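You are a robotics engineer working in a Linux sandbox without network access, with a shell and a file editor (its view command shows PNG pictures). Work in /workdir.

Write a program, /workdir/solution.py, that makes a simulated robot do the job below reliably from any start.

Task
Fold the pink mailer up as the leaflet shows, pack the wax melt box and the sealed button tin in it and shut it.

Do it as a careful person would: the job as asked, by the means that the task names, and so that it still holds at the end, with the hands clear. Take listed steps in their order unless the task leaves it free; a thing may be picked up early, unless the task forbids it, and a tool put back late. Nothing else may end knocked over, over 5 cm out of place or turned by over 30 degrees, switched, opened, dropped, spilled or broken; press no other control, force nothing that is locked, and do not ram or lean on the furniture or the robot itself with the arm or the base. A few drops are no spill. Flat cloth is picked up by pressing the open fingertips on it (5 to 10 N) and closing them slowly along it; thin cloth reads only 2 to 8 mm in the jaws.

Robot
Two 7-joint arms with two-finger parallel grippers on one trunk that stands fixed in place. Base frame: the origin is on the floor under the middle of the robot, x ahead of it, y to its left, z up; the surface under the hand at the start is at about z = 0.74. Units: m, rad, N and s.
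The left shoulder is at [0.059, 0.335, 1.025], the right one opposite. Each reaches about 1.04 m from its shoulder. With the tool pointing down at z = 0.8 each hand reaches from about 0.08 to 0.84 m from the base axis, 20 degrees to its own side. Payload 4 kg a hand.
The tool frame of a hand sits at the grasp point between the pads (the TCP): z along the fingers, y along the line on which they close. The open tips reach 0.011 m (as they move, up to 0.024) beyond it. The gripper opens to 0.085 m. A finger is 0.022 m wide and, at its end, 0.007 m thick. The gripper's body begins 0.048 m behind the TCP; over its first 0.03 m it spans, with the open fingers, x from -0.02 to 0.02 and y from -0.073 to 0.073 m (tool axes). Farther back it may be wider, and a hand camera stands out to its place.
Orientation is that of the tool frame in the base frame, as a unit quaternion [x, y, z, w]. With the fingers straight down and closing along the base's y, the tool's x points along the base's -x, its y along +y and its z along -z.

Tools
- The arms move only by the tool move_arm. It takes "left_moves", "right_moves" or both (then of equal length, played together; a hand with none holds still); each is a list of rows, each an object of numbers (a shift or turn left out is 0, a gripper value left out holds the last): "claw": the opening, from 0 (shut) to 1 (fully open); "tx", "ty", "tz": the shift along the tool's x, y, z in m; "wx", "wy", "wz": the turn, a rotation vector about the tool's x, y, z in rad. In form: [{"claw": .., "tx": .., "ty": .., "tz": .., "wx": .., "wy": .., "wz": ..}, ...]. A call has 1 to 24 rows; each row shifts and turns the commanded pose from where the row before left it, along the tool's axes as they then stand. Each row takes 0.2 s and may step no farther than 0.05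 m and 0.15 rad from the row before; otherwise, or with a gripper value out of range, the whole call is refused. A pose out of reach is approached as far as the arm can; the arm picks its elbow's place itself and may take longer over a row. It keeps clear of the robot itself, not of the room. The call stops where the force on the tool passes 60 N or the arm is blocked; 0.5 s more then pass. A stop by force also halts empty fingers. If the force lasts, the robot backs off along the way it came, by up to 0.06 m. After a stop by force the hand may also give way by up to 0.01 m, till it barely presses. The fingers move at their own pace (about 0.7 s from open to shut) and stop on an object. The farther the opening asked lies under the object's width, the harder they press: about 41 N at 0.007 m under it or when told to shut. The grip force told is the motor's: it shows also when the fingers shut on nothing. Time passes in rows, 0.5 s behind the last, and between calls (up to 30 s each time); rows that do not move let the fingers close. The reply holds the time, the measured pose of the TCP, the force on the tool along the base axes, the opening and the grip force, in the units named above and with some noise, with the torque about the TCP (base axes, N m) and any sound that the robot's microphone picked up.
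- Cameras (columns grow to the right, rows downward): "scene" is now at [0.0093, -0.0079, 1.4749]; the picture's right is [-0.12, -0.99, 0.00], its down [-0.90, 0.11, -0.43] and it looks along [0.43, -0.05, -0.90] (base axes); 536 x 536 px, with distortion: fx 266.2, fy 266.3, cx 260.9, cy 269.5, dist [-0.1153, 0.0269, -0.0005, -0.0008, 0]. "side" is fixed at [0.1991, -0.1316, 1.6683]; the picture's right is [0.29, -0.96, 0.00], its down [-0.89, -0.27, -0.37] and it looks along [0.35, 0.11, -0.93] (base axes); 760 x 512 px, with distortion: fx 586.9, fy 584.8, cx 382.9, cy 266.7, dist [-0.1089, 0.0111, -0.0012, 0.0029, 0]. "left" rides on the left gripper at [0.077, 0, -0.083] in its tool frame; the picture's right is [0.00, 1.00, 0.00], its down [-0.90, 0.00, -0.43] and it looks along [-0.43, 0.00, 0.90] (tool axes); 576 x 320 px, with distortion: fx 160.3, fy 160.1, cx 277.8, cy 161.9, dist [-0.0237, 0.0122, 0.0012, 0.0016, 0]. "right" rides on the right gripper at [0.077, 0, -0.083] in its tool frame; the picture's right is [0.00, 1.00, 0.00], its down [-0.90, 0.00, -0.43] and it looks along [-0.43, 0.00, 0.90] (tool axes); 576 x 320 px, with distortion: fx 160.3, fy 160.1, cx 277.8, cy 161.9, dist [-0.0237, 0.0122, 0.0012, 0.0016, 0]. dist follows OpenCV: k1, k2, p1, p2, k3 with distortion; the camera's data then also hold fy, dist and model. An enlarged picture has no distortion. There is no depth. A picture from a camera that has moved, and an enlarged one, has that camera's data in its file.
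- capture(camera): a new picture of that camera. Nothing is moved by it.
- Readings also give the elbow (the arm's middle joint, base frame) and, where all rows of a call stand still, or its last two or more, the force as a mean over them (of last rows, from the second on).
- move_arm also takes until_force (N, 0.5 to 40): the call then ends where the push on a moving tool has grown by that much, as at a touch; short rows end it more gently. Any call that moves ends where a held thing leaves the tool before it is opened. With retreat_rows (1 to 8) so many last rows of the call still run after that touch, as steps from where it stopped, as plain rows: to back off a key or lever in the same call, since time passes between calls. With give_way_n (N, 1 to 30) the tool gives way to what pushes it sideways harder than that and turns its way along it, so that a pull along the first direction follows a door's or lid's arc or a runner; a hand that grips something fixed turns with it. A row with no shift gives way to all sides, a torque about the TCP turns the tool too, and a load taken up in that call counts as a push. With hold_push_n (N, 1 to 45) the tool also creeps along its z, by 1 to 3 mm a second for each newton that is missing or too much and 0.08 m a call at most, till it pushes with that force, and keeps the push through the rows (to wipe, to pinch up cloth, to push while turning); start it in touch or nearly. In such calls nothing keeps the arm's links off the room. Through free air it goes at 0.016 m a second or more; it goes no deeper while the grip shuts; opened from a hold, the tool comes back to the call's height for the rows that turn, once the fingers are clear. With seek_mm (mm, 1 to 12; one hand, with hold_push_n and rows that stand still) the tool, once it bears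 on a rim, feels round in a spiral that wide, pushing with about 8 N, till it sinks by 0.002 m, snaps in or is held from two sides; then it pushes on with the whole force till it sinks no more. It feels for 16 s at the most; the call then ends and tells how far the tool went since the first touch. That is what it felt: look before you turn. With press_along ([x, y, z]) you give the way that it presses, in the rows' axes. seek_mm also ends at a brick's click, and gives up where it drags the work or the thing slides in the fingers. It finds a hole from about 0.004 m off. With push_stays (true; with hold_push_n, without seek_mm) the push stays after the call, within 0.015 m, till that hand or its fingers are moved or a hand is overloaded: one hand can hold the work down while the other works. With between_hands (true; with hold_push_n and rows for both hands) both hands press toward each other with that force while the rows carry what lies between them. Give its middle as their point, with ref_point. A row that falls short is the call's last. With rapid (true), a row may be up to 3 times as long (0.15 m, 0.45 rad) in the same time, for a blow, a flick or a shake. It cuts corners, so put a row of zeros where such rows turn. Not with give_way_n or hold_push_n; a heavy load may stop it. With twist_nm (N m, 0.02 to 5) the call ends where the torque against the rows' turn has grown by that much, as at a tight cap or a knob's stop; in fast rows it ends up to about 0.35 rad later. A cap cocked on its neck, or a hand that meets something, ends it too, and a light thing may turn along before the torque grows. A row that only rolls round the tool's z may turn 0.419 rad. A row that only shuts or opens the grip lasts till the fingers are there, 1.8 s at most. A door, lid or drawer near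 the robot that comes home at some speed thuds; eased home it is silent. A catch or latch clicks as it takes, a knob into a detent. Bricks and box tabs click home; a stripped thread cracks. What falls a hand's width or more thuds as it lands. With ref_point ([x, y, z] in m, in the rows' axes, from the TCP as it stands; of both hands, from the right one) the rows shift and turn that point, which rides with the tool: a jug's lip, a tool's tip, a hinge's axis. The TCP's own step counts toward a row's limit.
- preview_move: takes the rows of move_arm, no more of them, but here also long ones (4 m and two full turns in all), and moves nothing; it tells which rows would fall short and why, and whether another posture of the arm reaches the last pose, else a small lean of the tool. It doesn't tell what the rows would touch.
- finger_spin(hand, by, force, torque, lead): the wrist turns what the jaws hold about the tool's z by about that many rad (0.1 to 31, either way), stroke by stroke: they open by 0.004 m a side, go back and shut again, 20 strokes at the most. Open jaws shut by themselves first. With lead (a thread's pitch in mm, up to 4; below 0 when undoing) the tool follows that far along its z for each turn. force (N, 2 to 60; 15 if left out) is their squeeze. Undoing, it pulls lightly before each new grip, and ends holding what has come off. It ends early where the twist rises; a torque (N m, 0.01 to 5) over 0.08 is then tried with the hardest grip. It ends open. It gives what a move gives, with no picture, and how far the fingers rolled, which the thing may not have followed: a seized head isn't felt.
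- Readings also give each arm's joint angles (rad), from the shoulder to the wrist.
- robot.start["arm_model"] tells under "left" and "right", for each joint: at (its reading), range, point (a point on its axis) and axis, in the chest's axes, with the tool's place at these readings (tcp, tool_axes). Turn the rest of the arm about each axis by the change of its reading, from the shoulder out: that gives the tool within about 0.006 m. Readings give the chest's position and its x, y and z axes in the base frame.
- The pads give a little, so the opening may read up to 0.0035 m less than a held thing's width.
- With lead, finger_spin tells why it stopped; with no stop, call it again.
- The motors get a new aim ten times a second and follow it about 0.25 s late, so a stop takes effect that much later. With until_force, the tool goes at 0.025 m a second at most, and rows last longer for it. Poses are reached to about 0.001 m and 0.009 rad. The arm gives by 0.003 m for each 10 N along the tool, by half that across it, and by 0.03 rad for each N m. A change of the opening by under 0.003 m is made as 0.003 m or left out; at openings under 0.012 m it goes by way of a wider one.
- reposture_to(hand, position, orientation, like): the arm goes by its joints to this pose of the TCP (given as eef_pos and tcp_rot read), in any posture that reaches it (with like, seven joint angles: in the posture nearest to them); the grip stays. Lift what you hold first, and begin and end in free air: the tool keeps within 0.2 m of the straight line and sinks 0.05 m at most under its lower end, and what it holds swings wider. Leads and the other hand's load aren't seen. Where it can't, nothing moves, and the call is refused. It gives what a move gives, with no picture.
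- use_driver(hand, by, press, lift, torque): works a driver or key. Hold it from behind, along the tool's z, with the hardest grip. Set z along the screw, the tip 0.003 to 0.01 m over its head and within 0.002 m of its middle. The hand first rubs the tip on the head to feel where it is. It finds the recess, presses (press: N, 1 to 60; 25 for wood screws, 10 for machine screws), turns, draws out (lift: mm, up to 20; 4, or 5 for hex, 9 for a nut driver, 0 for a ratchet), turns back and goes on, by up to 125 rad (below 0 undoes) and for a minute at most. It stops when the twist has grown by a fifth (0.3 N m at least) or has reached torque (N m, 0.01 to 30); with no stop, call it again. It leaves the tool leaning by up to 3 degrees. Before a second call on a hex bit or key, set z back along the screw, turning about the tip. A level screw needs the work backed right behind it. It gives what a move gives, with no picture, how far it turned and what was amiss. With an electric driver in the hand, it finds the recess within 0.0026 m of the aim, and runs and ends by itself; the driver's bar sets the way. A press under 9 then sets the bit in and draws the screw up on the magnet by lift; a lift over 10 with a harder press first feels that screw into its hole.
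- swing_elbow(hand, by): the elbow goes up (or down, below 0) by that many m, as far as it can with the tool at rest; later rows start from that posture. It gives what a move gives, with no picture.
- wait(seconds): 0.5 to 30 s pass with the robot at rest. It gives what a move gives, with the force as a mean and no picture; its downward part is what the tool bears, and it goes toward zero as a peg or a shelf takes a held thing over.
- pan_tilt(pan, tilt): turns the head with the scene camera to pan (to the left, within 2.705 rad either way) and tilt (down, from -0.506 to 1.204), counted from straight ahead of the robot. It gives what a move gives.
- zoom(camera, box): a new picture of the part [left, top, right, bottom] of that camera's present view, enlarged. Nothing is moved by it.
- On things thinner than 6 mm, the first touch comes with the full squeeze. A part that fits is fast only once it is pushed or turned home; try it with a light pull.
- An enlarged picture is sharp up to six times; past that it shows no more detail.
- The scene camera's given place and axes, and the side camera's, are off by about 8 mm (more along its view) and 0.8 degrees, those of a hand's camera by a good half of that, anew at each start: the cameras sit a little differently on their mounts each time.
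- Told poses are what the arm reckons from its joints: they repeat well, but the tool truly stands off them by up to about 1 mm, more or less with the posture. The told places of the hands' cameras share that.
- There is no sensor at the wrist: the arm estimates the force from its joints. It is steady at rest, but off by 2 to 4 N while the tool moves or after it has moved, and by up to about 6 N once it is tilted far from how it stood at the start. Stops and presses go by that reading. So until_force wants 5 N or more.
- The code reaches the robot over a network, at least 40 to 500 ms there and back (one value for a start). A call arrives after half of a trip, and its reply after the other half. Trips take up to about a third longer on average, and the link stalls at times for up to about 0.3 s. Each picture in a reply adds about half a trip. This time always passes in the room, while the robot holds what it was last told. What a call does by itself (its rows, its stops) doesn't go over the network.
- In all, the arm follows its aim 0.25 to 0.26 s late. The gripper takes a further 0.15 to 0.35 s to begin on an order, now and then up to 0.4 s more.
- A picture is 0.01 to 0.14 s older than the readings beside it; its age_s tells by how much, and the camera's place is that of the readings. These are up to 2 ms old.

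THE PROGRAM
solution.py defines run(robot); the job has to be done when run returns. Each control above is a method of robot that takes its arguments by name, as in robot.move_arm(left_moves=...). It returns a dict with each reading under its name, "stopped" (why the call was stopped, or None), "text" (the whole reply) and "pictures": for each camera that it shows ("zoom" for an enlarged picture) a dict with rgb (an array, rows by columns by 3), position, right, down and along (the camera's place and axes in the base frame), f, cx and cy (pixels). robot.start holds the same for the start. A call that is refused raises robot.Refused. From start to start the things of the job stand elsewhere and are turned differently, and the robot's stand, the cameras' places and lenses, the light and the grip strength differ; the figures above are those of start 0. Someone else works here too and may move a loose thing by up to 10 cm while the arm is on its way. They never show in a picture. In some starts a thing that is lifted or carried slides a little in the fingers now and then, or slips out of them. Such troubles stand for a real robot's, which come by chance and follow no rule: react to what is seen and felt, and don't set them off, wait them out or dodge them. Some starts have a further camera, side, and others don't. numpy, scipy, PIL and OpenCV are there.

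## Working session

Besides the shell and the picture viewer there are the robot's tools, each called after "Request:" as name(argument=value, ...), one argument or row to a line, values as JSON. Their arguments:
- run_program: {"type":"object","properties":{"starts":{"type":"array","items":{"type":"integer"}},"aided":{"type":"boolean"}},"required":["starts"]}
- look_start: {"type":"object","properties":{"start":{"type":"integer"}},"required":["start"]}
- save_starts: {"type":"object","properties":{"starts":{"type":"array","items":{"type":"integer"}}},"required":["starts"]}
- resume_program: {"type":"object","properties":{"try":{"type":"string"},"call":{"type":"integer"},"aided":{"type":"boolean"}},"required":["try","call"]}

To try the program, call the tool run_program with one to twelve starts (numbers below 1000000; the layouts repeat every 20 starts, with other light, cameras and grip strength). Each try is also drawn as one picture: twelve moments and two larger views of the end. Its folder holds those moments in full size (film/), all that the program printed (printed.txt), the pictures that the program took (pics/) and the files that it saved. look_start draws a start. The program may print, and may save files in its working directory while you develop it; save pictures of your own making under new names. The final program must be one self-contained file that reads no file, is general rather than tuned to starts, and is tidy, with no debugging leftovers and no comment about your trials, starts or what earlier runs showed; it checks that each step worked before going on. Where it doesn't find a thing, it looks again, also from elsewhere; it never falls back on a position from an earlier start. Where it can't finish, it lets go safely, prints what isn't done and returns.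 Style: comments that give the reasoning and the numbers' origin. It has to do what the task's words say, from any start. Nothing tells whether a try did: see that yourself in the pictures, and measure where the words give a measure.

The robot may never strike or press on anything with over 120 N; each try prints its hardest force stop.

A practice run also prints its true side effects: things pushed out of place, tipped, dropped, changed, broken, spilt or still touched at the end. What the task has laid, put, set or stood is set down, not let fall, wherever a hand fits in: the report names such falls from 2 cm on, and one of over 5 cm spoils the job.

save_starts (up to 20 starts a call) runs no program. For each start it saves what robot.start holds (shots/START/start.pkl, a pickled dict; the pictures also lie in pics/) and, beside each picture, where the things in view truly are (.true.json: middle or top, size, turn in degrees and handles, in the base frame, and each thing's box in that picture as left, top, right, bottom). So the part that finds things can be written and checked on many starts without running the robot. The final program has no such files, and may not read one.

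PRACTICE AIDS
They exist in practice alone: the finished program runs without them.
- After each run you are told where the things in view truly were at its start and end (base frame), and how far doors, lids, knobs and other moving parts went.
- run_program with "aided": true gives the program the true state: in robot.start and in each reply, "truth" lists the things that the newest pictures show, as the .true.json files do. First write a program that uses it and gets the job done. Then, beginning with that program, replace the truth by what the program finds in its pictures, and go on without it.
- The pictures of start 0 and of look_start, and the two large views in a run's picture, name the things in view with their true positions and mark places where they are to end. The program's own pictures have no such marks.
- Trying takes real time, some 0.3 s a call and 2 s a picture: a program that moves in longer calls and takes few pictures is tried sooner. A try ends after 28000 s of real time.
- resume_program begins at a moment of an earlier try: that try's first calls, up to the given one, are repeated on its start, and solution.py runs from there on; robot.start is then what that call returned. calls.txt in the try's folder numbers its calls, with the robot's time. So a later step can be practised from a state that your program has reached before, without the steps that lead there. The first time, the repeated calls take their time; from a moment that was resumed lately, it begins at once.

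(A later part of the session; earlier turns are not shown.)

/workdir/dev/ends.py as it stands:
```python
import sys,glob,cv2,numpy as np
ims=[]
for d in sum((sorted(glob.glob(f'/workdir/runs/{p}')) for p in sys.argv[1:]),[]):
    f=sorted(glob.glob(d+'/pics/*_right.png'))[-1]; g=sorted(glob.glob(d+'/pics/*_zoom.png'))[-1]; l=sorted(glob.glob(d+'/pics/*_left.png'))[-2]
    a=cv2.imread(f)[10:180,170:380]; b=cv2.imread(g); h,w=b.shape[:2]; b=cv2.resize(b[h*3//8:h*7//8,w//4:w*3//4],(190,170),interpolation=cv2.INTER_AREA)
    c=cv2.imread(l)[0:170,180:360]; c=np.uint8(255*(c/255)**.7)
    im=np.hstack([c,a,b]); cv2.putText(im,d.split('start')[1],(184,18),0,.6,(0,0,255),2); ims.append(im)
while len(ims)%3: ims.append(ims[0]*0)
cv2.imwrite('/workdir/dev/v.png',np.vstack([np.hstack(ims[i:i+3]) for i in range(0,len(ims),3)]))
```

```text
start 60607: the program ran to its end; ended at 732 s after 351 calls; force stops 0; side effects: none; picture: runs/083_start60607/film.png
truly, at the start (base frame, m): pink mailer middle [0.403, 0.038, 0.741], turned -83.0 degrees; wax melt box middle [0.443, 0.327, 0.748], turned 121.0 degrees; pink mailer inside top [0.407, 0.039, 0.743], turned -83.0 degrees; sealed button tin middle [0.58, -0.164, 0.748], turned 48.0 degrees; pink mailer right wall top middle [0.422, -0.122, 0.741], turned to 0.0 degrees (shut 90.0, open 0.0); pink mailer right outer wall middle [0.417, -0.087, 0.741], turned to -0.0 degrees (shut 90.0, open 0.0); pink mailer right inner wall middle [0.426, -0.157, 0.741], turned to 0.0 degrees (shut 90.0, open 0.0); pink mailer left lid wing middle [0.557, 0.163, 0.741], turned to 0.0 degrees (shut 90.0, open 0.0); pink mailer left inner wall middle [0.38, 0.234, 0.741], turned to 0.0 degrees (shut 90.0, open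 0.0); pink mailer right back ear middle [0.499, -0.064, 0.741], turned to 0.0 degrees (shut 90.0, open 0.0); pink mailer left back ear middle [0.472, 0.161, 0.741], turned to 0.0 degrees (shut 90.0, open 0.0); pink mailer left wall top middle [0.384, 0.199, 0.741], turned to 0.0 degrees (shut 90.0, open 0.0); pink mailer right front ear middle [0.333, -0.084, 0.741], turned to -0.0 degrees (shut 90.0, open 0.0); corrugated card layer middle [0.545, 0.562, 0.754], turned -90.0 degrees; blue daisy blotter middle [0.462, 0.562, 0.754], turned -90.0 degrees; pink mailer left outer wall middle [0.388, 0.164, 0.741], turned to -0.0 degrees (shut 90.0, open 0.0)
truly, at the end (base frame, m): pink mailer middle [0.454, 0.0, 0.741], turned -90.0 degrees; wax melt box middle [0.456, 0.042, 0.751], turned 0.0 degrees; pink mailer inside top [0.458, 0.0, 0.743], turned -90.0 degrees; sealed button tin middle [0.455, -0.019, 0.751], turned 44.0 degrees; brass v letter middle [0.54, -0.377, 0.754], turned -90.0 degrees; brass k letter middle [0.54, -0.427, 0.754], turned -90.0 degrees; corrugated card layer middle [0.379, 0.562, 0.754], turned -90.0 degrees; ribbed drying rack middle [0.42, 0.562, 0.746], turned -90.0 degrees; blue daisy blotter middle [0.462, 0.562, 0.754], turned -90.0 degrees; pink viola blotter middle [0.296, 0.562, 0.754], turned -90.0 degrees; brass diamond ornament middle [0.606, -0.377, 0.754], turned -90.0 degrees; brass e letter middle [0.606, -0.427, 0.754], turned -90.0 degrees; corrugated card layer middle [0.545, 0.562, 0.754], turned -90.0 degrees; pink mailer right wall top middle [0.454, -0.09, 0.806], turned to 93.0 degrees (shut 90.0, open 0.0); pink mailer left wall top middle [0.455, 0.09, 0.806], turned to 92.8 degrees (shut 90.0, open 0.0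); green type tray middle [0.625, -0.402, 0.744], turned -90.0 degrees
truly, parts that move: pink mailer right wall top turns from 90 (shut) to 0 (open) degrees: 0 at the start, 0 to 99.5 on the way, 93 at the end; pink mailer right outer wall turns from 90 (shut) to 0 (open) degrees: -0 at the start, -0 to 90.4 on the way, 89.6 at the end; pink mailer right inner wall turns from 90 (shut) to 0 (open) degrees: 0 at the start, 0 to 99.5 on the way, 86.4 at the end; pink mailer left lid wing turns from 90 (shut) to 0 (open) degrees: 0 at the start, 0 to 172 on the way, 89.5 at the end; pink mailer left inner wall turns from 90 (shut) to 0 (open) degrees: 0 at the start, 0 to 105.1 on the way, 86.6 at the end; pink mailer right back ear turns from 90 (shut) to 0 (open) degrees: 0 at the start, -75.2 to 170.4 on the way, 89.5 at the end; pink mailer left back ear turns from 90 (shut) to 0 (open) degrees: 0 at the start, -42.1 to 170.1 on the way, 89.5 at the end; pink mailer left wall top turns from 90 (shut) to 0 (open) degrees: 0 at the start, 0 to 99.3 on the way, 92.8 at the end
The mailer is folded, packed and shut.

start 60716: the program ran to its end; ended at 722 s after 342 calls; force stops 0; side effects: none; picture: runs/083_start60716/film.png
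truly, at the start (base frame, m): pink mailer middle [0.39, 0.067, 0.741], turned -102.0 degrees; wax melt box middle [0.455, 0.369, 0.748], turned 107.0 degrees; pink mailer inside top [0.394, 0.066, 0.743], turned -102.0 degrees; sealed button tin middle [0.501, -0.154, 0.748], turned 51.0 degrees; pink mailer right lid wing middle [0.532, -0.072, 0.741], turned to 0.0 degrees (shut 90.0, open 0.0); pink mailer right back ear middle [0.448, -0.061, 0.741], turned to 0.0 degrees (shut 90.0, open 0.0); pink mailer right inner wall middle [0.348, -0.125, 0.741], turned to 0.0 degrees (shut 90.0, open 0.0); pink mailer right wall top middle [0.356, -0.091, 0.741], turned to 0.0 degrees (shut 90.0, open 0.0); pink mailer right outer wall middle [0.363, -0.056, 0.741], turned to -0.0 degrees (shut 90.0, open 0.0); pink mailer lid middle [0.554, 0.032, 0.741], turned to -0.0 degrees (shut 90.0, open 0.0); pink mailer tuck flap middle [0.632, 0.015, 0.741], turned to -0.0 degrees (shut 90.0, open 0.0); pink mailer back wall middle [0.473, 0.049, 0.741], turned to -0.0 degrees (shut 90.0, open 0.0); brass v letter middle [0.54, -0.377, 0.754], turned -90.0 degrees; brass diamond ornament middle [0.606, -0.377, 0.754], turned -90.0 degrees; pink mailer left inner wall middle [0.431, 0.26, 0.741], turned to 0.0 degrees (shut 90.0, open 0.0); brass t letter middle [0.672, -0.377, 0.754], turned -90.0 degrees
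truly, at the end (base frame, m): pink mailer middle [0.452, 0.003, 0.741], turned -88.0 degrees; wax melt box middle [0.45, 0.043, 0.751], turned 2.0 degrees; pink mailer inside top [0.456, 0.003, 0.743], turned -88.0 degrees; sealed button tin middle [0.452, -0.017, 0.751], turned 136.0 degrees; brass v letter middle [0.54, -0.377, 0.754], turned -90.0 degrees; brass k letter middle [0.54, -0.427, 0.754], turned -90.0 degrees; corrugated card layer middle [0.379, 0.562, 0.754], turned -90.0 degrees; ribbed drying rack middle [0.421, 0.562, 0.746], turned -90.0 degrees; blue daisy blotter middle [0.462, 0.562, 0.754], turned -90.0 degrees; pink viola blotter middle [0.296, 0.562, 0.754], turned -90.0 degrees; brass diamond ornament middle [0.606, -0.377, 0.754], turned -90.0 degrees; brass e letter middle [0.606, -0.427, 0.754], turned -90.0 degrees; corrugated card layer middle [0.545, 0.562, 0.754], turned -90.0 degrees; pink mailer left wall top middle [0.449, 0.093, 0.806], turned to 92.9 degrees (shut 90.0, open 0.0); pink mailer right wall top middle [0.454, -0.088, 0.806], turned to 92.9 degrees (shut 90.0, open 0.0); green type tray middle [0.625, -0.402, 0.744], turned -90.0 degrees
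truly, parts that move: pink mailer right lid wing turns from 90 (shut) to 0 (open) degrees: 0 at the start, -6.1 to 172 on the way, 93.5 at the end; pink mailer right back ear turns from 90 (shut) to 0 (open) degrees: 0 at the start, -75 to 169.9 on the way, 89.5 at the end; pink mailer right inner wall turns from 90 (shut) to 0 (open) degrees: 0 at the start, 0 to 109.8 on the way, 86.4 at the end; pink mailer right wall top turns from 90 (shut) to 0 (open) degrees: 0 at the start, 0 to 99.5 on the way, 92.9 at the end; pink mailer right outer wall turns from 90 (shut) to 0 (open) degrees: -0 at the start, -0 to 90.4 on the way, 89.6 at the end; pink mailer lid turns from 90 (shut) to 0 (open) degrees: -0 at the start, -60 to 91.4 on the way, 91.4 at the end; pink mailer tuck flap turns from 90 (shut) to 0 (open) degrees: -0 at the start, -0.2 to 120.8 on the way, 88.2 at the end; pink mailer back wall turns from 90 (shut) to 0 (open) degrees: -0 at the start, -0.3 to 161.4 on the way, 91.1 at the end
The mailer is folded, packed and shut.

start 60805: the program ran to its end; ended at 743 s after 354 calls; force stops 0; side effects: none; picture: runs/083_start60805/film.png
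truly, at the start (base frame, m): pink mailer middle [0.453, -0.127, 0.741], turned -40.0 degrees; wax melt box middle [0.513, 0.176, 0.748], turned -124.0 degrees; pink mailer inside top [0.455, -0.124, 0.743], turned -40.0 degrees; sealed button tin middle [0.731, -0.321, 0.748], turned -84.0 degrees; pink mailer left lid wing middle [0.48, 0.069, 0.741], turned to 0.0 degrees (shut 90.0, open 0.0); pink mailer tuck flap middle [0.613, 0.062, 0.741], turned to -0.0 degrees (shut 90.0, open 0.0); pink mailer lid middle [0.561, 0.001, 0.741], turned to -0.0 degrees (shut 90.0, open 0.0); pink mailer left back ear middle [0.42, 0.009, 0.741], turned to 0.0 degrees (shut 90.0, open 0.0); pink mailer back wall middle [0.508, -0.062, 0.741], turned to -0.0 degrees (shut 90.0, open 0.0); pink mailer right front ear middle [0.485, -0.264, 0.741], turned to -0.0 degrees (shut 90.0, open 0.0); pink mailer right lid wing middle [0.642, -0.067, 0.741], turned to 0.0 degrees (shut 90.0, open 0.0); pink mailer front wall middle [0.398, -0.192, 0.741], turned to 0.0 degrees (shut 90.0, open 0.0); pink mailer right outer wall middle [0.549, -0.209, 0.741], turned to -0.0 degrees (shut 90.0, open 0.0); mailer leaflet middle [0.797, -0.029, 0.873], turned -91.0 degrees; pink mailer right wall top middle [0.577, -0.232, 0.741], turned to 0.0 degrees (shut 90.0, open 0.0); pink mailer left outer wall middle [0.356, -0.046, 0.741], turned to -0.0 degrees (shut 90.0, open 0.0)
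truly, at the end (base frame, m): pink mailer middle [0.454, 0.002, 0.741], turned -90.0 degrees; wax melt box middle [0.455, 0.04, 0.751], turned -180.0 degrees; pink mailer inside top [0.458, 0.002, 0.743], turned -90.0 degrees; sealed button tin middle [0.453, -0.018, 0.751], turned -55.0 degrees; corrugated card layer middle [0.379, 0.362, 0.754], turned -90.0 degrees; ribbed drying rack middle [0.421, 0.362, 0.746], turned -90.0 degrees; blue daisy blotter middle [0.462, 0.362, 0.754], turned -90.0 degrees; pink viola blotter middle [0.296, 0.362, 0.754], turned -90.0 degrees; corrugated card layer middle [0.545, 0.362, 0.754], turned -90.0 degrees; brass wing nut middle [0.548, 0.498, 0.757], turned -90.0 degrees; flower press base middle [0.442, 0.57, 0.772], turned -90.0 degrees; steel washer middle [0.548, 0.545, 0.756], turned -90.0 degrees; pink mailer left wall top middle [0.455, 0.092, 0.806], turned to 92.3 degrees (shut 90.0, open 0.0); brass v letter middle [0.54, -0.577, 0.754], turned -90.0 degrees; pink mailer right wall top middle [0.454, -0.089, 0.806], turned to 92.9 degrees (shut 90.0, open 0.0); hardware block middle [0.548, 0.57, 0.747], turned -90.0 degrees
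truly, parts that move: pink mailer left lid wing turns from 90 (shut) to 0 (open) degrees: 0 at the start, 0 to 172 on the way, 89.9 at the end; pink mailer tuck flap turns from 90 (shut) to 0 (open) degrees: -0 at the start, -0.6 to 123.5 on the way, 88.2 at the end; pink mailer lid turns from 90 (shut) to 0 (open) degrees: -0 at the start, -55.8 to 91.5 on the way, 91.4 at the end; pink mailer left back ear turns from 90 (shut) to 0 (open) degrees: 0 at the start, -33 to 171.1 on the way, 89.5 at the end; pink mailer back wall turns from 90 (shut) to 0 (open) degrees: -0 at the start, -0.4 to 157.7 on the way, 91.1 at the end; pink mailer right front ear turns from 90 (shut) to 0 (open) degrees: -0 at the start, -5.5 to 166.4 on the way, 89.5 at the end; pink mailer right lid wing turns from 90 (shut) to 0 (open) degrees: 0 at the start, -4.3 to 172 on the way, 92.1 at the end; pink mailer front wall turns from 90 (shut) to 0 (open) degrees: 0 at the start, 0 to 137.6 on the way, 89.2 at the end
The mailer is folded, packed and shut.

start 60901: the program ran to its end; ended at 695 s after 335 calls; force stops 0; side effects: none; picture: runs/083_start60901/film.png
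truly, at the start (base frame, m): pink mailer middle [0.338, -0.014, 0.741], turned -67.0 degrees; wax melt box middle [0.642, 0.285, 0.748], turned -62.0 degrees; pink mailer inside top [0.342, -0.013, 0.743], turned -67.0 degrees; sealed button tin middle [0.59, -0.238, 0.748], turned -53.0 degrees; pink mailer left lid wing middle [0.453, 0.148, 0.741], turned to 0.0 degrees (shut 90.0, open 0.0); pink mailer tuck flap middle [0.567, 0.081, 0.741], turned to -0.0 degrees (shut 90.0, open 0.0); pink mailer lid middle [0.494, 0.05, 0.741], turned to -0.0 degrees (shut 90.0, open 0.0); pink mailer left back ear middle [0.372, 0.122, 0.741], turned to 0.0 degrees (shut 90.0, open 0.0); pink mailer right back ear middle [0.459, -0.087, 0.741], turned to 0.0 degrees (shut 90.0, open 0.0); pink mailer right inner wall middle [0.414, -0.196, 0.741], turned to 0.0 degrees (shut 90.0, open 0.0); pink mailer right wall top middle [0.4, -0.164, 0.741], turned to 0.0 degrees (shut 90.0, open 0.0); pink mailer right lid wing middle [0.534, -0.047, 0.741], turned to 0.0 degrees (shut 90.0, open 0.0); pink mailer right outer wall middle [0.386, -0.131, 0.741], turned to -0.0 degrees (shut 90.0, open 0.0); pink mailer back wall middle [0.417, 0.018, 0.741], turned to -0.0 degrees (shut 90.0, open 0.0); pink mailer left outer wall middle [0.29, 0.102, 0.741], turned to -0.0 degrees (shut 90.0, open 0.0); pink mailer left wall top middle [0.276, 0.135, 0.741], turned to 0.0 degrees (shut 90.0, open 0.0)
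truly, at the end (base frame, m): pink mailer middle [0.454, 0.001, 0.741], turned -90.0 degrees; wax melt box middle [0.454, 0.042, 0.751], turned 180.0 degrees; pink mailer inside top [0.458, 0.001, 0.743], turned -90.0 degrees; sealed button tin middle [0.453, -0.018, 0.751], turned -34.0 degrees; corrugated card layer middle [0.379, 0.462, 0.754], turned -90.0 degrees; ribbed drying rack middle [0.421, 0.462, 0.746], turned -90.0 degrees; blue daisy blotter middle [0.462, 0.462, 0.754], turned -90.0 degrees; pink viola blotter middle [0.296, 0.462, 0.754], turned -90.0 degrees; corrugated card layer middle [0.545, 0.462, 0.754], turned -90.0 degrees; brass v letter middle [0.54, -0.477, 0.754], turned -90.0 degrees; brass k letter middle [0.54, -0.527, 0.754], turned -90.0 degrees; brass diamond ornament middle [0.606, -0.477, 0.754], turned -90.0 degrees; pink mailer left wall top middle [0.454, 0.091, 0.806], turned to 92.6 degrees (shut 90.0, open 0.0); pink mailer right wall top middle [0.454, -0.089, 0.806], turned to 92.9 degrees (shut 90.0, open 0.0); brass e letter middle [0.606, -0.527, 0.754], turned -90.0 degrees; brass wing nut middle [0.548, 0.598, 0.757], turned -90.0 degrees
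truly, parts that move: pink mailer left lid wing turns from 90 (shut) to 0 (open) degrees: 0 at the start, 0 to 172 on the way, 89.1 at the end; pink mailer tuck flap turns from 90 (shut) to 0 (open) degrees: -0 at the start, -0.2 to 121 on the way, 88.2 at the end; pink mailer lid turns from 90 (shut) to 0 (open) degrees: -0 at the start, -59.7 to 91.4 on the way, 91.4 at the end; pink mailer left back ear turns from 90 (shut) to 0 (open) degrees: 0 at the start, -40.6 to 167.1 on the way, 89.5 at the end; pink mailer right back ear turns from 90 (shut) to 0 (open) degrees: 0 at the start, -73.1 to 169.6 on the way, 89.5 at the end; pink mailer right inner wall turns from 90 (shut) to 0 (open) degrees: 0 at the start, 0 to 110.3 on the way, 86.5 at the end; pink mailer right wall top turns from 90 (shut) to 0 (open) degrees: 0 at the start, 0 to 99.4 on the way, 92.9 at the end; pink mailer right lid wing turns from 90 (shut) to 0 (open) degrees: 0 at the start, -6.5 to 172 on the way, 92.4 at the end
The mailer is folded, packed and shut.

start 61012: the program ran to its end; ended at 823 s after 349 calls; force stops 0; side effects: none; picture: runs/083_start61012/film.png
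truly, at the start (base frame, m): pink mailer middle [0.364, -0.053, 0.741], turned -56.0 degrees; wax melt box middle [0.627, 0.231, 0.748], turned 97.0 degrees; pink mailer inside top [0.367, -0.051, 0.743], turned -56.0 degrees; sealed button tin middle [0.611, -0.244, 0.748], turned -10.0 degrees; pink mailer tuck flap middle [0.57, 0.084, 0.741], turned to -0.0 degrees (shut 90.0, open 0.0); pink mailer left lid wing middle [0.445, 0.128, 0.741], turned to 0.0 degrees (shut 90.0, open 0.0); pink mailer lid middle [0.504, 0.04, 0.741], turned to -0.0 degrees (shut 90.0, open 0.0); pink mailer left back ear middle [0.371, 0.087, 0.741], turned to 0.0 degrees (shut 90.0, open 0.0); pink mailer back wall middle [0.435, -0.006, 0.741], turned to -0.0 degrees (shut 90.0, open 0.0); pink mailer right outer wall middle [0.434, -0.158, 0.741], turned to -0.0 degrees (shut 90.0, open 0.0); pink mailer right wall top middle [0.454, -0.188, 0.741], turned to 0.0 degrees (shut 90.0, open 0.0); pink mailer right inner wall middle [0.473, -0.217, 0.741], turned to 0.0 degrees (shut 90.0, open 0.0); pink mailer right lid wing middle [0.563, -0.048, 0.741], turned to 0.0 degrees (shut 90.0, open 0.0); pink mailer right front ear middle [0.357, -0.194, 0.741], turned to -0.0 degrees (shut 90.0, open 0.0); pink mailer right back ear middle [0.496, -0.101, 0.741], turned to 0.0 degrees (shut 90.0, open 0.0); corrugated card layer middle [0.545, 0.362, 0.754], turned -90.0 degrees
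truly, at the end (base frame, m): pink mailer middle [0.453, 0.001, 0.741], turned -91.0 degrees; pink mailer inside top [0.457, 0.001, 0.743], turned -91.0 degrees; sealed button tin middle [0.451, -0.018, 0.751], turned 10.0 degrees; corrugated card layer middle [0.379, 0.362, 0.754], turned -90.0 degrees; ribbed drying rack middle [0.421, 0.362, 0.746], turned -90.0 degrees; blue daisy blotter middle [0.462, 0.362, 0.754], turned -90.0 degrees; pink viola blotter middle [0.296, 0.362, 0.754], turned -90.0 degrees; corrugated card layer middle [0.545, 0.362, 0.754], turned -90.0 degrees; brass wing nut middle [0.548, 0.498, 0.757], turned -90.0 degrees; flower press base middle [0.442, 0.57, 0.772], turned -90.0 degrees; steel washer middle [0.548, 0.545, 0.756], turned -90.0 degrees; pink mailer left wall top middle [0.454, 0.091, 0.806], turned to 93.0 degrees (shut 90.0, open 0.0); brass v letter middle [0.54, -0.577, 0.754], turned -90.0 degrees; pink mailer right wall top middle [0.451, -0.089, 0.806], turned to 92.9 degrees (shut 90.0, open 0.0); hardware block middle [0.548, 0.57, 0.747], turned -90.0 degrees; pink mailer left front ear middle [0.424, 0.092, 0.773], turned to 89.5 degrees (shut 90.0, open 0.0)
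truly, parts that move: pink mailer tuck flap turns from 90 (shut) to 0 (open) degrees: -0 at the start, -0.1 to 118.4 on the way, 88.2 at the end; pink mailer left lid wing turns from 90 (shut) to 0 (open) degrees: 0 at the start, 0 to 172 on the way, 90.7 at the end; pink mailer lid turns from 90 (shut) to 0 (open) degrees: -0 at the start, -60.2 to 91.4 on the way, 91.4 at the end; pink mailer left back ear turns from 90 (shut) to 0 (open) degrees: 0 at the start, -41.9 to 169.1 on the way, 89.5 at the end; pink mailer back wall turns from 90 (shut) to 0 (open) degrees: -0 at the start, -0.4 to 161.3 on the way, 91.1 at the end; pink mailer right outer wall turns from 90 (shut) to 0 (open) degrees: -0 at the start, -0 to 90.4 on the way, 89.6 at the end; pink mailer right wall top turns from 90 (shut) to 0 (open) degrees: 0 at the start, 0 to 99.4 on the way, 92.9 at the end; pink mailer right inner wall turns from 90 (shut) to 0 (open) degrees: 0 at the start, 0 to 99.6 on the way, 86.4 at the end
pack the wax melt box: the fingers did not close on the wax melt box
The mailer is folded, packed and shut.

start 61117: the program ran to its end; ended at 795 s after 343 calls; force stops 0; side effects: none; picture: runs/083_start61117/film.png
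truly, at the start (base frame, m): pink mailer middle [0.437, 0.087, 0.741], turned -67.0 degrees; wax melt box middle [0.661, 0.339, 0.748], turned -176.0 degrees; pink mailer inside top [0.441, 0.088, 0.743], turned -67.0 degrees; sealed button tin middle [0.482, -0.255, 0.748], turned -166.0 degrees; pink mailer left lid wing middle [0.551, 0.25, 0.741], turned to 0.0 degrees (shut 90.0, open 0.0); pink mailer left back ear middle [0.47, 0.224, 0.741], turned to 0.0 degrees (shut 90.0, open 0.0); corrugated card layer middle [0.479, 0.512, 0.754], turned -90.0 degrees; blue daisy blotter middle [0.562, 0.512, 0.754], turned -90.0 degrees; ribbed drying rack middle [0.521, 0.512, 0.746], turned -90.0 degrees; pink mailer right wall top middle [0.5, -0.062, 0.741], turned to 0.0 degrees (shut 90.0, open 0.0); pink mailer right front ear middle [0.404, -0.05, 0.741], turned to -0.0 degrees (shut 90.0, open 0.0); pink mailer right inner wall middle [0.513, -0.095, 0.741], turned to 0.0 degrees (shut 90.0, open 0.0); pink mailer left inner wall middle [0.36, 0.269, 0.741], turned to 0.0 degrees (shut 90.0, open 0.0); pink mailer right outer wall middle [0.486, -0.029, 0.741], turned to -0.0 degrees (shut 90.0, open 0.0); pink viola blotter middle [0.396, 0.512, 0.754], turned -90.0 degrees; pink mailer left wall top middle [0.374, 0.236, 0.741], turned to 0.0 degrees (shut 90.0, open 0.0)
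truly, at the end (base frame, m): pink mailer middle [0.452, -0.001, 0.741], turned -91.0 degrees; wax melt box middle [0.455, 0.042, 0.751], turned 1.0 degrees; pink mailer inside top [0.456, -0.001, 0.743], turned -91.0 degrees; sealed button tin middle [0.452, -0.019, 0.751], turned -161.0 degrees; pink viola blotter middle [0.396, 0.512, 0.754], turned -90.0 degrees; corrugated card layer middle [0.479, 0.512, 0.754], turned -90.0 degrees; ribbed drying rack middle [0.521, 0.512, 0.746], turned -90.0 degrees; blue daisy blotter middle [0.562, 0.512, 0.754], turned -90.0 degrees; pink mailer right wall top middle [0.452, -0.091, 0.806], turned to 92.9 degrees (shut 90.0, open 0.0); pink mailer left wall top middle [0.453, 0.089, 0.806], turned to 92.8 degrees (shut 90.0, open 0.0); brass v letter middle [0.64, -0.427, 0.754], turned -90.0 degrees; brass k letter middle [0.64, -0.477, 0.754], turned -90.0 degrees; pink mailer right front ear middle [0.422, -0.091, 0.773], turned to 89.5 degrees (shut 90.0, open 0.0); pink mailer right outer wall middle [0.452, -0.094, 0.774], turned to 89.6 degrees (shut 90.0, open 0.0); pink mailer left front ear middle [0.424, 0.09, 0.773], turned to 89.5 degrees (shut 90.0, open 0.0); pink mailer left outer wall middle [0.453, 0.093, 0.774], turned to 89.6 degrees (shut 90.0, open 0.0)
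truly, parts that move: pink mailer left lid wing turns from 90 (shut) to 0 (open) degrees: 0 at the start, 0 to 172 on the way, 91.6 at the end; pink mailer left back ear turns from 90 (shut) to 0 (open) degrees: 0 at the start, -41.7 to 164.2 on the way, 89.5 at the end; pink mailer right wall top turns from 90 (shut) to 0 (open) degrees: 0 at the start, -0.1 to 99.5 on the way, 92.9 at the end; pink mailer right front ear turns from 90 (shut) to 0 (open) degrees: -0 at the start, -3.2 to 172 on the way, 89.5 at the end; pink mailer right inner wall turns from 90 (shut) to 0 (open) degrees: 0 at the start, 0 to 109.8 on the way, 86.5 at the end; pink mailer left inner wall turns from 90 (shut) to 0 (open) degrees: 0 at the start, 0 to 108.3 on the way, 86.5 at the end; pink mailer right outer wall turns from 90 (shut) to 0 (open) degrees: -0 at the start, -0 to 90.4 on the way, 89.6 at the end; pink mailer left wall top turns from 90 (shut) to 0 (open) degrees: 0 at the start, 0 to 99.5 on the way, 92.8 at the end
The mailer is folded, packed and shut.
```

```bash
cd /workdir && cmp solution.py dev/final_083.py && echo same && python3 dev/ends.py '083_*' && ls -la dev/v.png && ls runs | tail -15
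```

```text
same
-rw-r--r-- 1 agent agent 1788286 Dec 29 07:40 dev/v.png
081_start51003
081_start51118
082_start50107
083_start60003
083_start60107
083_start60213
083_start60307
083_start60403
083_start60513
083_start60607
083_start60716
083_start60805
083_start60901
083_start61012
083_start61117
```

View /workdir/dev/v.png

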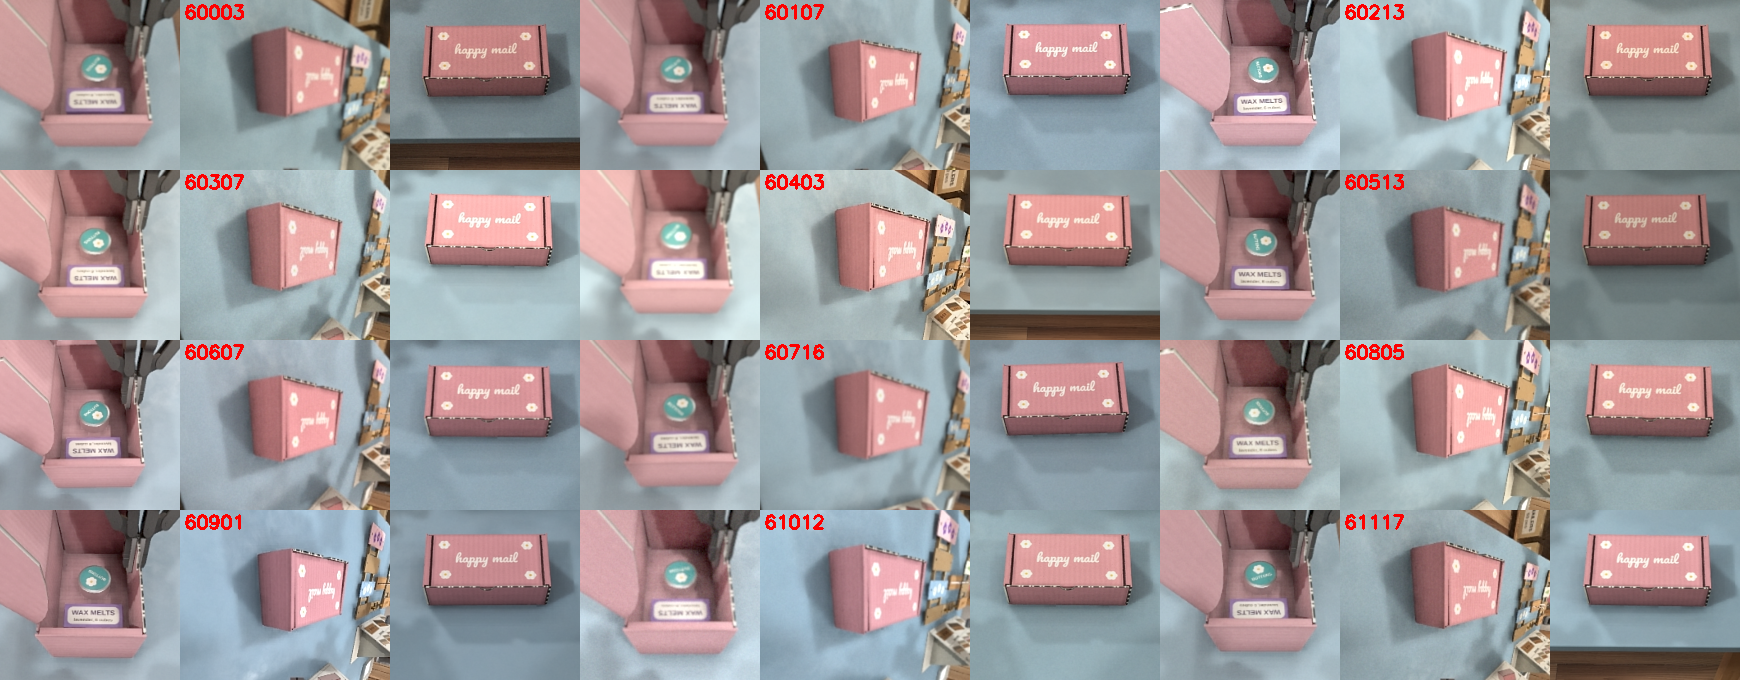

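```bash
cd /workdir && cat dev/ends.py; for s in 60403 61012; do echo == $s; ls runs/083_start$s; cat runs/083_start$s/printed.txt; ls runs/083_start$s/pics | grep png | tr '\n' ' '; done
```

```text
import sys,glob,cv2,numpy as np
ims=[]
for d in sum((sorted(glob.glob(f'/workdir/runs/{p}')) for p in sys.argv[1:]),[]):
    f=sorted(glob.glob(d+'/pics/*_right.png'))[-1]; g=sorted(glob.glob(d+'/pics/*_zoom.png'))[-1]; l=sorted(glob.glob(d+'/pics/*_left.png'))[-2]
    a=cv2.imread(f)[10:180,170:380]; b=cv2.imread(g); h,w=b.shape[:2]; b=cv2.resize(b[h*3//8:h*7//8,w//4:w*3//4],(190,170),interpolation=cv2.INTER_AREA)
    c=cv2.imread(l)[0:170,180:360]; c=np.uint8(255*(c/255)**.7)
    im=np.hstack([c,a,b]); cv2.putText(im,d.split('start')[1],(184,18),0,.6,(0,0,255),2); ims.append(im)
while len(ims)%3: ims.append(ims[0]*0)
cv2.imwrite('/workdir/dev/v.png',np.vstack([np.hstack(ims[i:i+3]) for i in range(0,len(ims),3)]))
== 60403
calls.txt
film
film.png
pics
printed.txt
solution.py
The mailer is folded, packed and shut.
000_left.png 000_right.png 000_scene.png 000_side.png 005_scene.png 006_zoom.png 008_right.png 011_right.png 013_right.png 019_left.png 022_left.png 024_left.png 029_zoom.png 030_zoom.png 032_zoom.png 033_zoom.png 035_left.png 038_left.png 051_zoom.png 053_zoom.png 060_zoom.png 062_zoom.png 068_zoom.png 075_zoom.png 076_left.png 077_right.png 096_zoom.png 097_left.png 103_zoom.png 104_left.png 133_zoom.png 134_right.png 149_zoom.png 150_right.png 174_zoom.png 175_left.png 209_zoom.png 210_left.png 248_zoom.png 249_right.png 258_zoom.png 259_zoom.png 262_left.png 264_left.png 276_zoom.png 277_left.png 278_left.png 285_zoom.png 286_left.png 287_left.png 292_zoom.png 293_zoom.png 295_right.png 297_right.png 307_zoom.png 308_right.png 309_right.png 314_zoom.png 315_left.png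 323_zoom.png 324_right.png 340_zoom.png 341_right.png 361_zoom.png 362_left.png 386_zoom.png 387_right.png 388_left.png == 61012
calls.txt
film
film.png
pics
printed.txt
solution.py
pack the wax melt box: the fingers did not close on the wax melt box
The mailer is folded, packed and shut.
000_left.png 000_right.png 000_scene.png 000_side.png 005_scene.png 006_zoom.png 008_right.png 011_right.png 013_right.png 019_left.png 022_left.png 024_left.png 029_zoom.png 030_zoom.png 032_zoom.png 033_zoom.png 036_zoom.png 042_zoom.png 044_zoom.png 051_zoom.png 058_zoom.png 059_left.png 060_right.png 079_zoom.png 080_left.png 088_zoom.png 089_left.png 117_zoom.png 118_right.png 133_zoom.png 134_right.png 159_zoom.png 160_left.png 196_zoom.png 197_left.png 237_zoom.png 238_right.png 246_zoom.png 247_zoom.png 250_left.png 252_left.png 262_zoom.png 264_left.png 269_zoom.png 271_left.png 273_left.png 284_zoom.png 285_left.png 286_left.png 293_zoom.png 294_left.png 295_left.png 299_zoom.png 300_zoom.png 302_right.png 305_right.png 315_zoom.png 316_right.png 317_right.png 321_zoom.png 322_left.png 331_zoom.png 332_right.png 348_zoom.png 349_right.png 368_zoom.png 370_left.png 393_zoom.png 394_right.png 395_left.png 
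```

```bash
cd /workdir && sed -n '245,276p' runs/083_start61012/calls.txt | cut -c1-220; python3 - <<'E'
import cv2,numpy as np
d='/workdir/runs/083_start61012/pics/'
n=['247_zoom','250_left','252_left','262_zoom','264_left','269_zoom','271_left','273_left']
ims=[]
for k in n:
    a=cv2.imread(d+k+'.png'); h,w=a.shape[:2]; s=min(430/w,320/h); a=cv2.resize(a,None,fx=s,fy=s,interpolation=cv2.INTER_AREA)
    c=np.zeros((320,430,3),np.uint8); c[:a.shape[0],:a.shape[1]]=a[:320,:430]; cv2.putText(c,k,(5,18),0,.6,(0,0,255),2); ims.append(c)
cv2.imwrite('/workdir/dev/v2.png',np.vstack([np.hstack(ims[:4]),np.hstack(ims[4:])]))
E
```

```text
245 578.4 s move_arm
246 580.1 s move_arm
247 582.0 s move_arm
248 583.2 s move_arm
249 584.8 s move_arm
250 585.1 s zoom
251 585.8 s capture
252 586.6 s capture
253 589.7 s move_arm
254 592.1 s move_arm
255 594.4 s reposture_to
256 594.8 s zoom
257 595.5 s zoom
258 598.9 s move_arm
259 599.2 s capture
260 600.8 s move_arm
261 601.1 s capture
262 602.4 s move_arm
263 604.2 s move_arm
264 606.2 s move_arm
265 610.0 s move_arm
266 611.1 s move_arm
267 612.6 s move_arm
268 614.1 s move_arm
269 615.3 s move_arm
270 616.7 s move_arm
271 617.1 s zoom
272 617.7 s capture
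273 618.6 s capture
274 621.7 s move_arm
275 627.4 s move_arm
276 629.9 s move_arm
```

View /workdir/dev/v2.png

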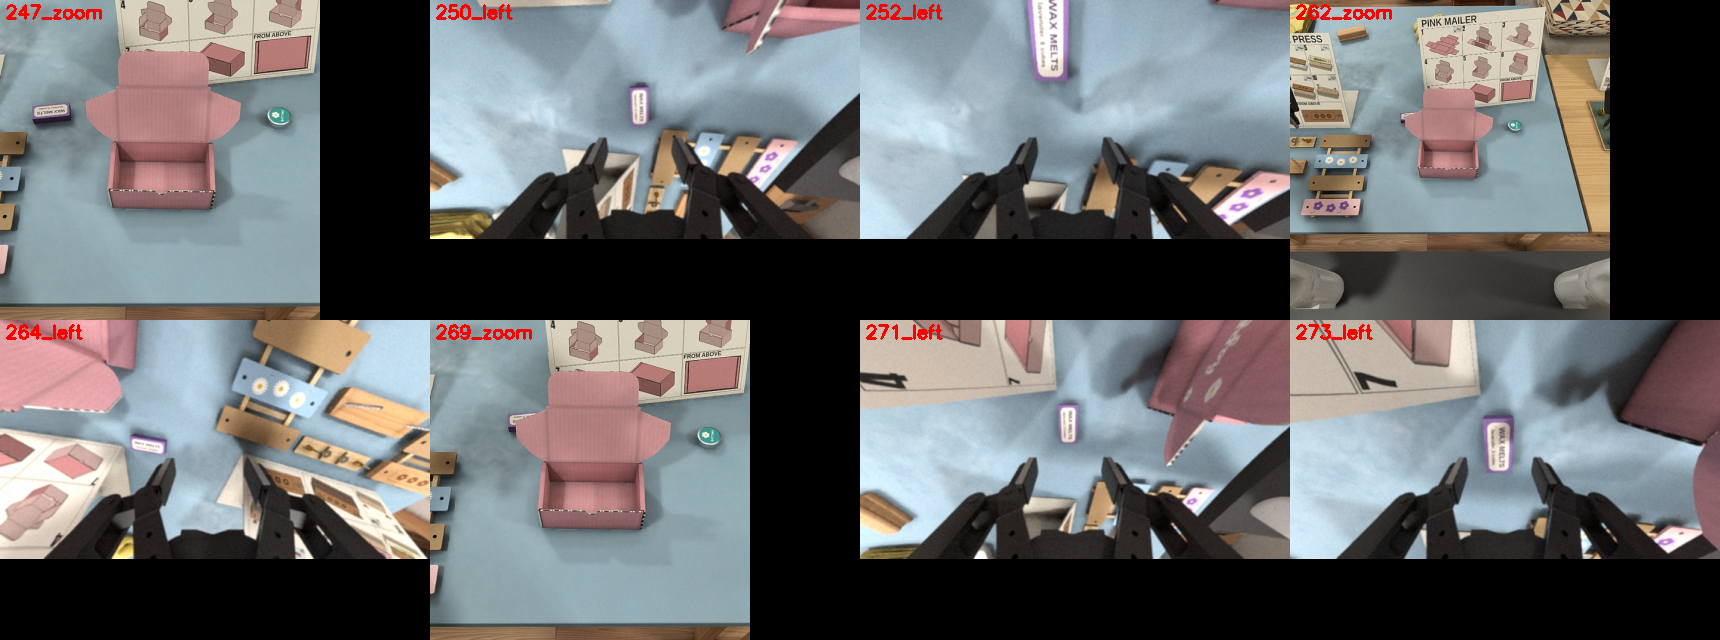

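```bash
cd /workdir && wc -l solution.py && grep -n "^def \|^class \|^    def " solution.py | head -150
```

```text
1491 solution.py
24:class Failed(Exception):
30:def sin(angle):
34:def cos(angle):
38:def wrap(angle, low=-180, period=360):
42:def rot(x=0, y=0, z=0):
47:def pose(point=(0, 0, 0), rotation=np.eye(3)):
53:def shift(x=0, y=0, z=0):
57:def about(rotation, point):
62:def apply(matrix, points):
66:def frame(place):
71:def span(start, end, step):
76:def down(azimuth, lean=0):
84:def tip_reach(opening):
89:def tips(point, rotation, opening=0, offset=(0, 0, 0)):
94:def mirror(matrix, side):
106:def blank_panels():
108:    def band(x, near, far):
111:    def both_halves(half):
139:def panel_frames(folds):
148:def along_outline(outline, step):
159:def at_height(points, z):
163:def panel_points(folds, step=12, inset=0):
174:class OutOfReach(Failed):
178:class Slipped(Failed):
182:def to_chart(matrix, side):
195:def from_chart(chart):
199:def row_between(start, end):
205:class Arms:
208:    def __init__(self, robot):
214:    def measured(self, side):
218:    def aim(self, side):
221:    def opening(self, side):
224:    def force(self, side):
227:    def limbs(self):
240:    def note(self, reading):
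245:    def wait(self, seconds):
248:    def reposture(self, side, target, joints):
255:    def rows(self, waypoints, step, turn):
275:    def go(self, paths, grip=None, step=45, turn=8.4, dwell=0, touch=None, carrying=False):
317:    def grip(self, side, opening):
320:    def back_out(self, side, distance):
326:def sample(image, pixels):
335:def fill(image, outline, value=1):
339:def disc(radius):
343:def distance_to(mask):
356:def folded(points, panels, place, folds):
362:class View:
365:    def __init__(self, picture, error, limbs=()):
407:    def project(self, points):
416:    def silhouette(self, place, folds):
424:    def agreement(self, place, folds):
429:    def edges(self, place, folds, reach):
456:def search_mailer(view, place, folds, reach, turn, inset=.12):
472:def scan_fold(views, place, folds, name, angles):
479:def fit_mailer(views, place, folds, loose=(), errors=()):
484:    def unpack(x):
489:    def misses(x):
494:    def residuals(x):  # edges that lie far off weigh less
508:class Item:
512:    def __init__(self, name, colour, width, length):
521:    def footprint(self, place):
527:    def find(self, view, centre, reach, floor=0):
569:class Room:
574:    def __init__(self, view, own_points):
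592:    def cells(self, points):
595:    def clearance(self, points):
598:    def nearest_free(self, place, points, margin=85):
626:def lid_frame(lid, flap=0):
631:def between(start, end, share):
637:def place_of(matrix):
641:def gap(points, others):
645:class Job:
646:    def __init__(self, robot):
656:    def set_place(self, place):
660:    def local(self, points):
664:    def in_room(self, matrix, place=BENCH):
668:    def move(self, side, path, grip=None, **options):
673:    def retire(self, *sides, elbow=ELBOW_HALF):
686:    def scene_view(self, box=None):
695:    def hand_view(self, side):
699:    def measure(self, hands=(), **ranges):
723:    def survey(self):
757:    def find_blank(self):
771:    def find_items(self, *items):
789:    def look_closer(self, item, side, x, y):
801:    def grasps(self, item, side, place):
812:    def free_grasp(self, item, side, box_place=None):
823:    def round_the_lid(self, side, point, azimuth, z, opening):
831:    def pick(self, item, side):
863:    def set_down(self, side, item, point, azimuth, floor=0):
873:    def park(self, item, swept):
895:    def route(self):
906:    def lay_out(self):
928:    def drag(self, route):
955:    def check_pinch(self, side, what):
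959:    def hold(self, side):
985:    def let_go(self):
994:    def begin(self, side, elbow=ELBOW_HALF):
999:    def slide(self, goal):
1007:    def front_wall(self):
1062:    def back_wall(self):
1115:    def take_up_again(self):
1127:    def inspect_side(self, side, **ranges):
1134:    def ears(self, side):
1163:    def nudge(self, side):
1173:    def side_wall(self, side):
1233:    def in_box(self, place):
1237:    def pack(self, item, x):
1253:    def make_way(self, item, side):
1264:    def bring(self, item, side, x):
1278:    def look_in(self, item, side):
1291:    def push_aside(self, item, side):
1307:    def lead_flap(self, *stations):
1325:    def open_lid(self):
1334:    def flap(self):
1344:    def wings(self):
1352:    def wing(self, side):
1372:    def shut(self):
1422:    def is_shut(self):
1434:    def steps(self):
1450:    def withdraw(self):
1467:    def attempt(self, title, step):
1484:def run(robot):
```

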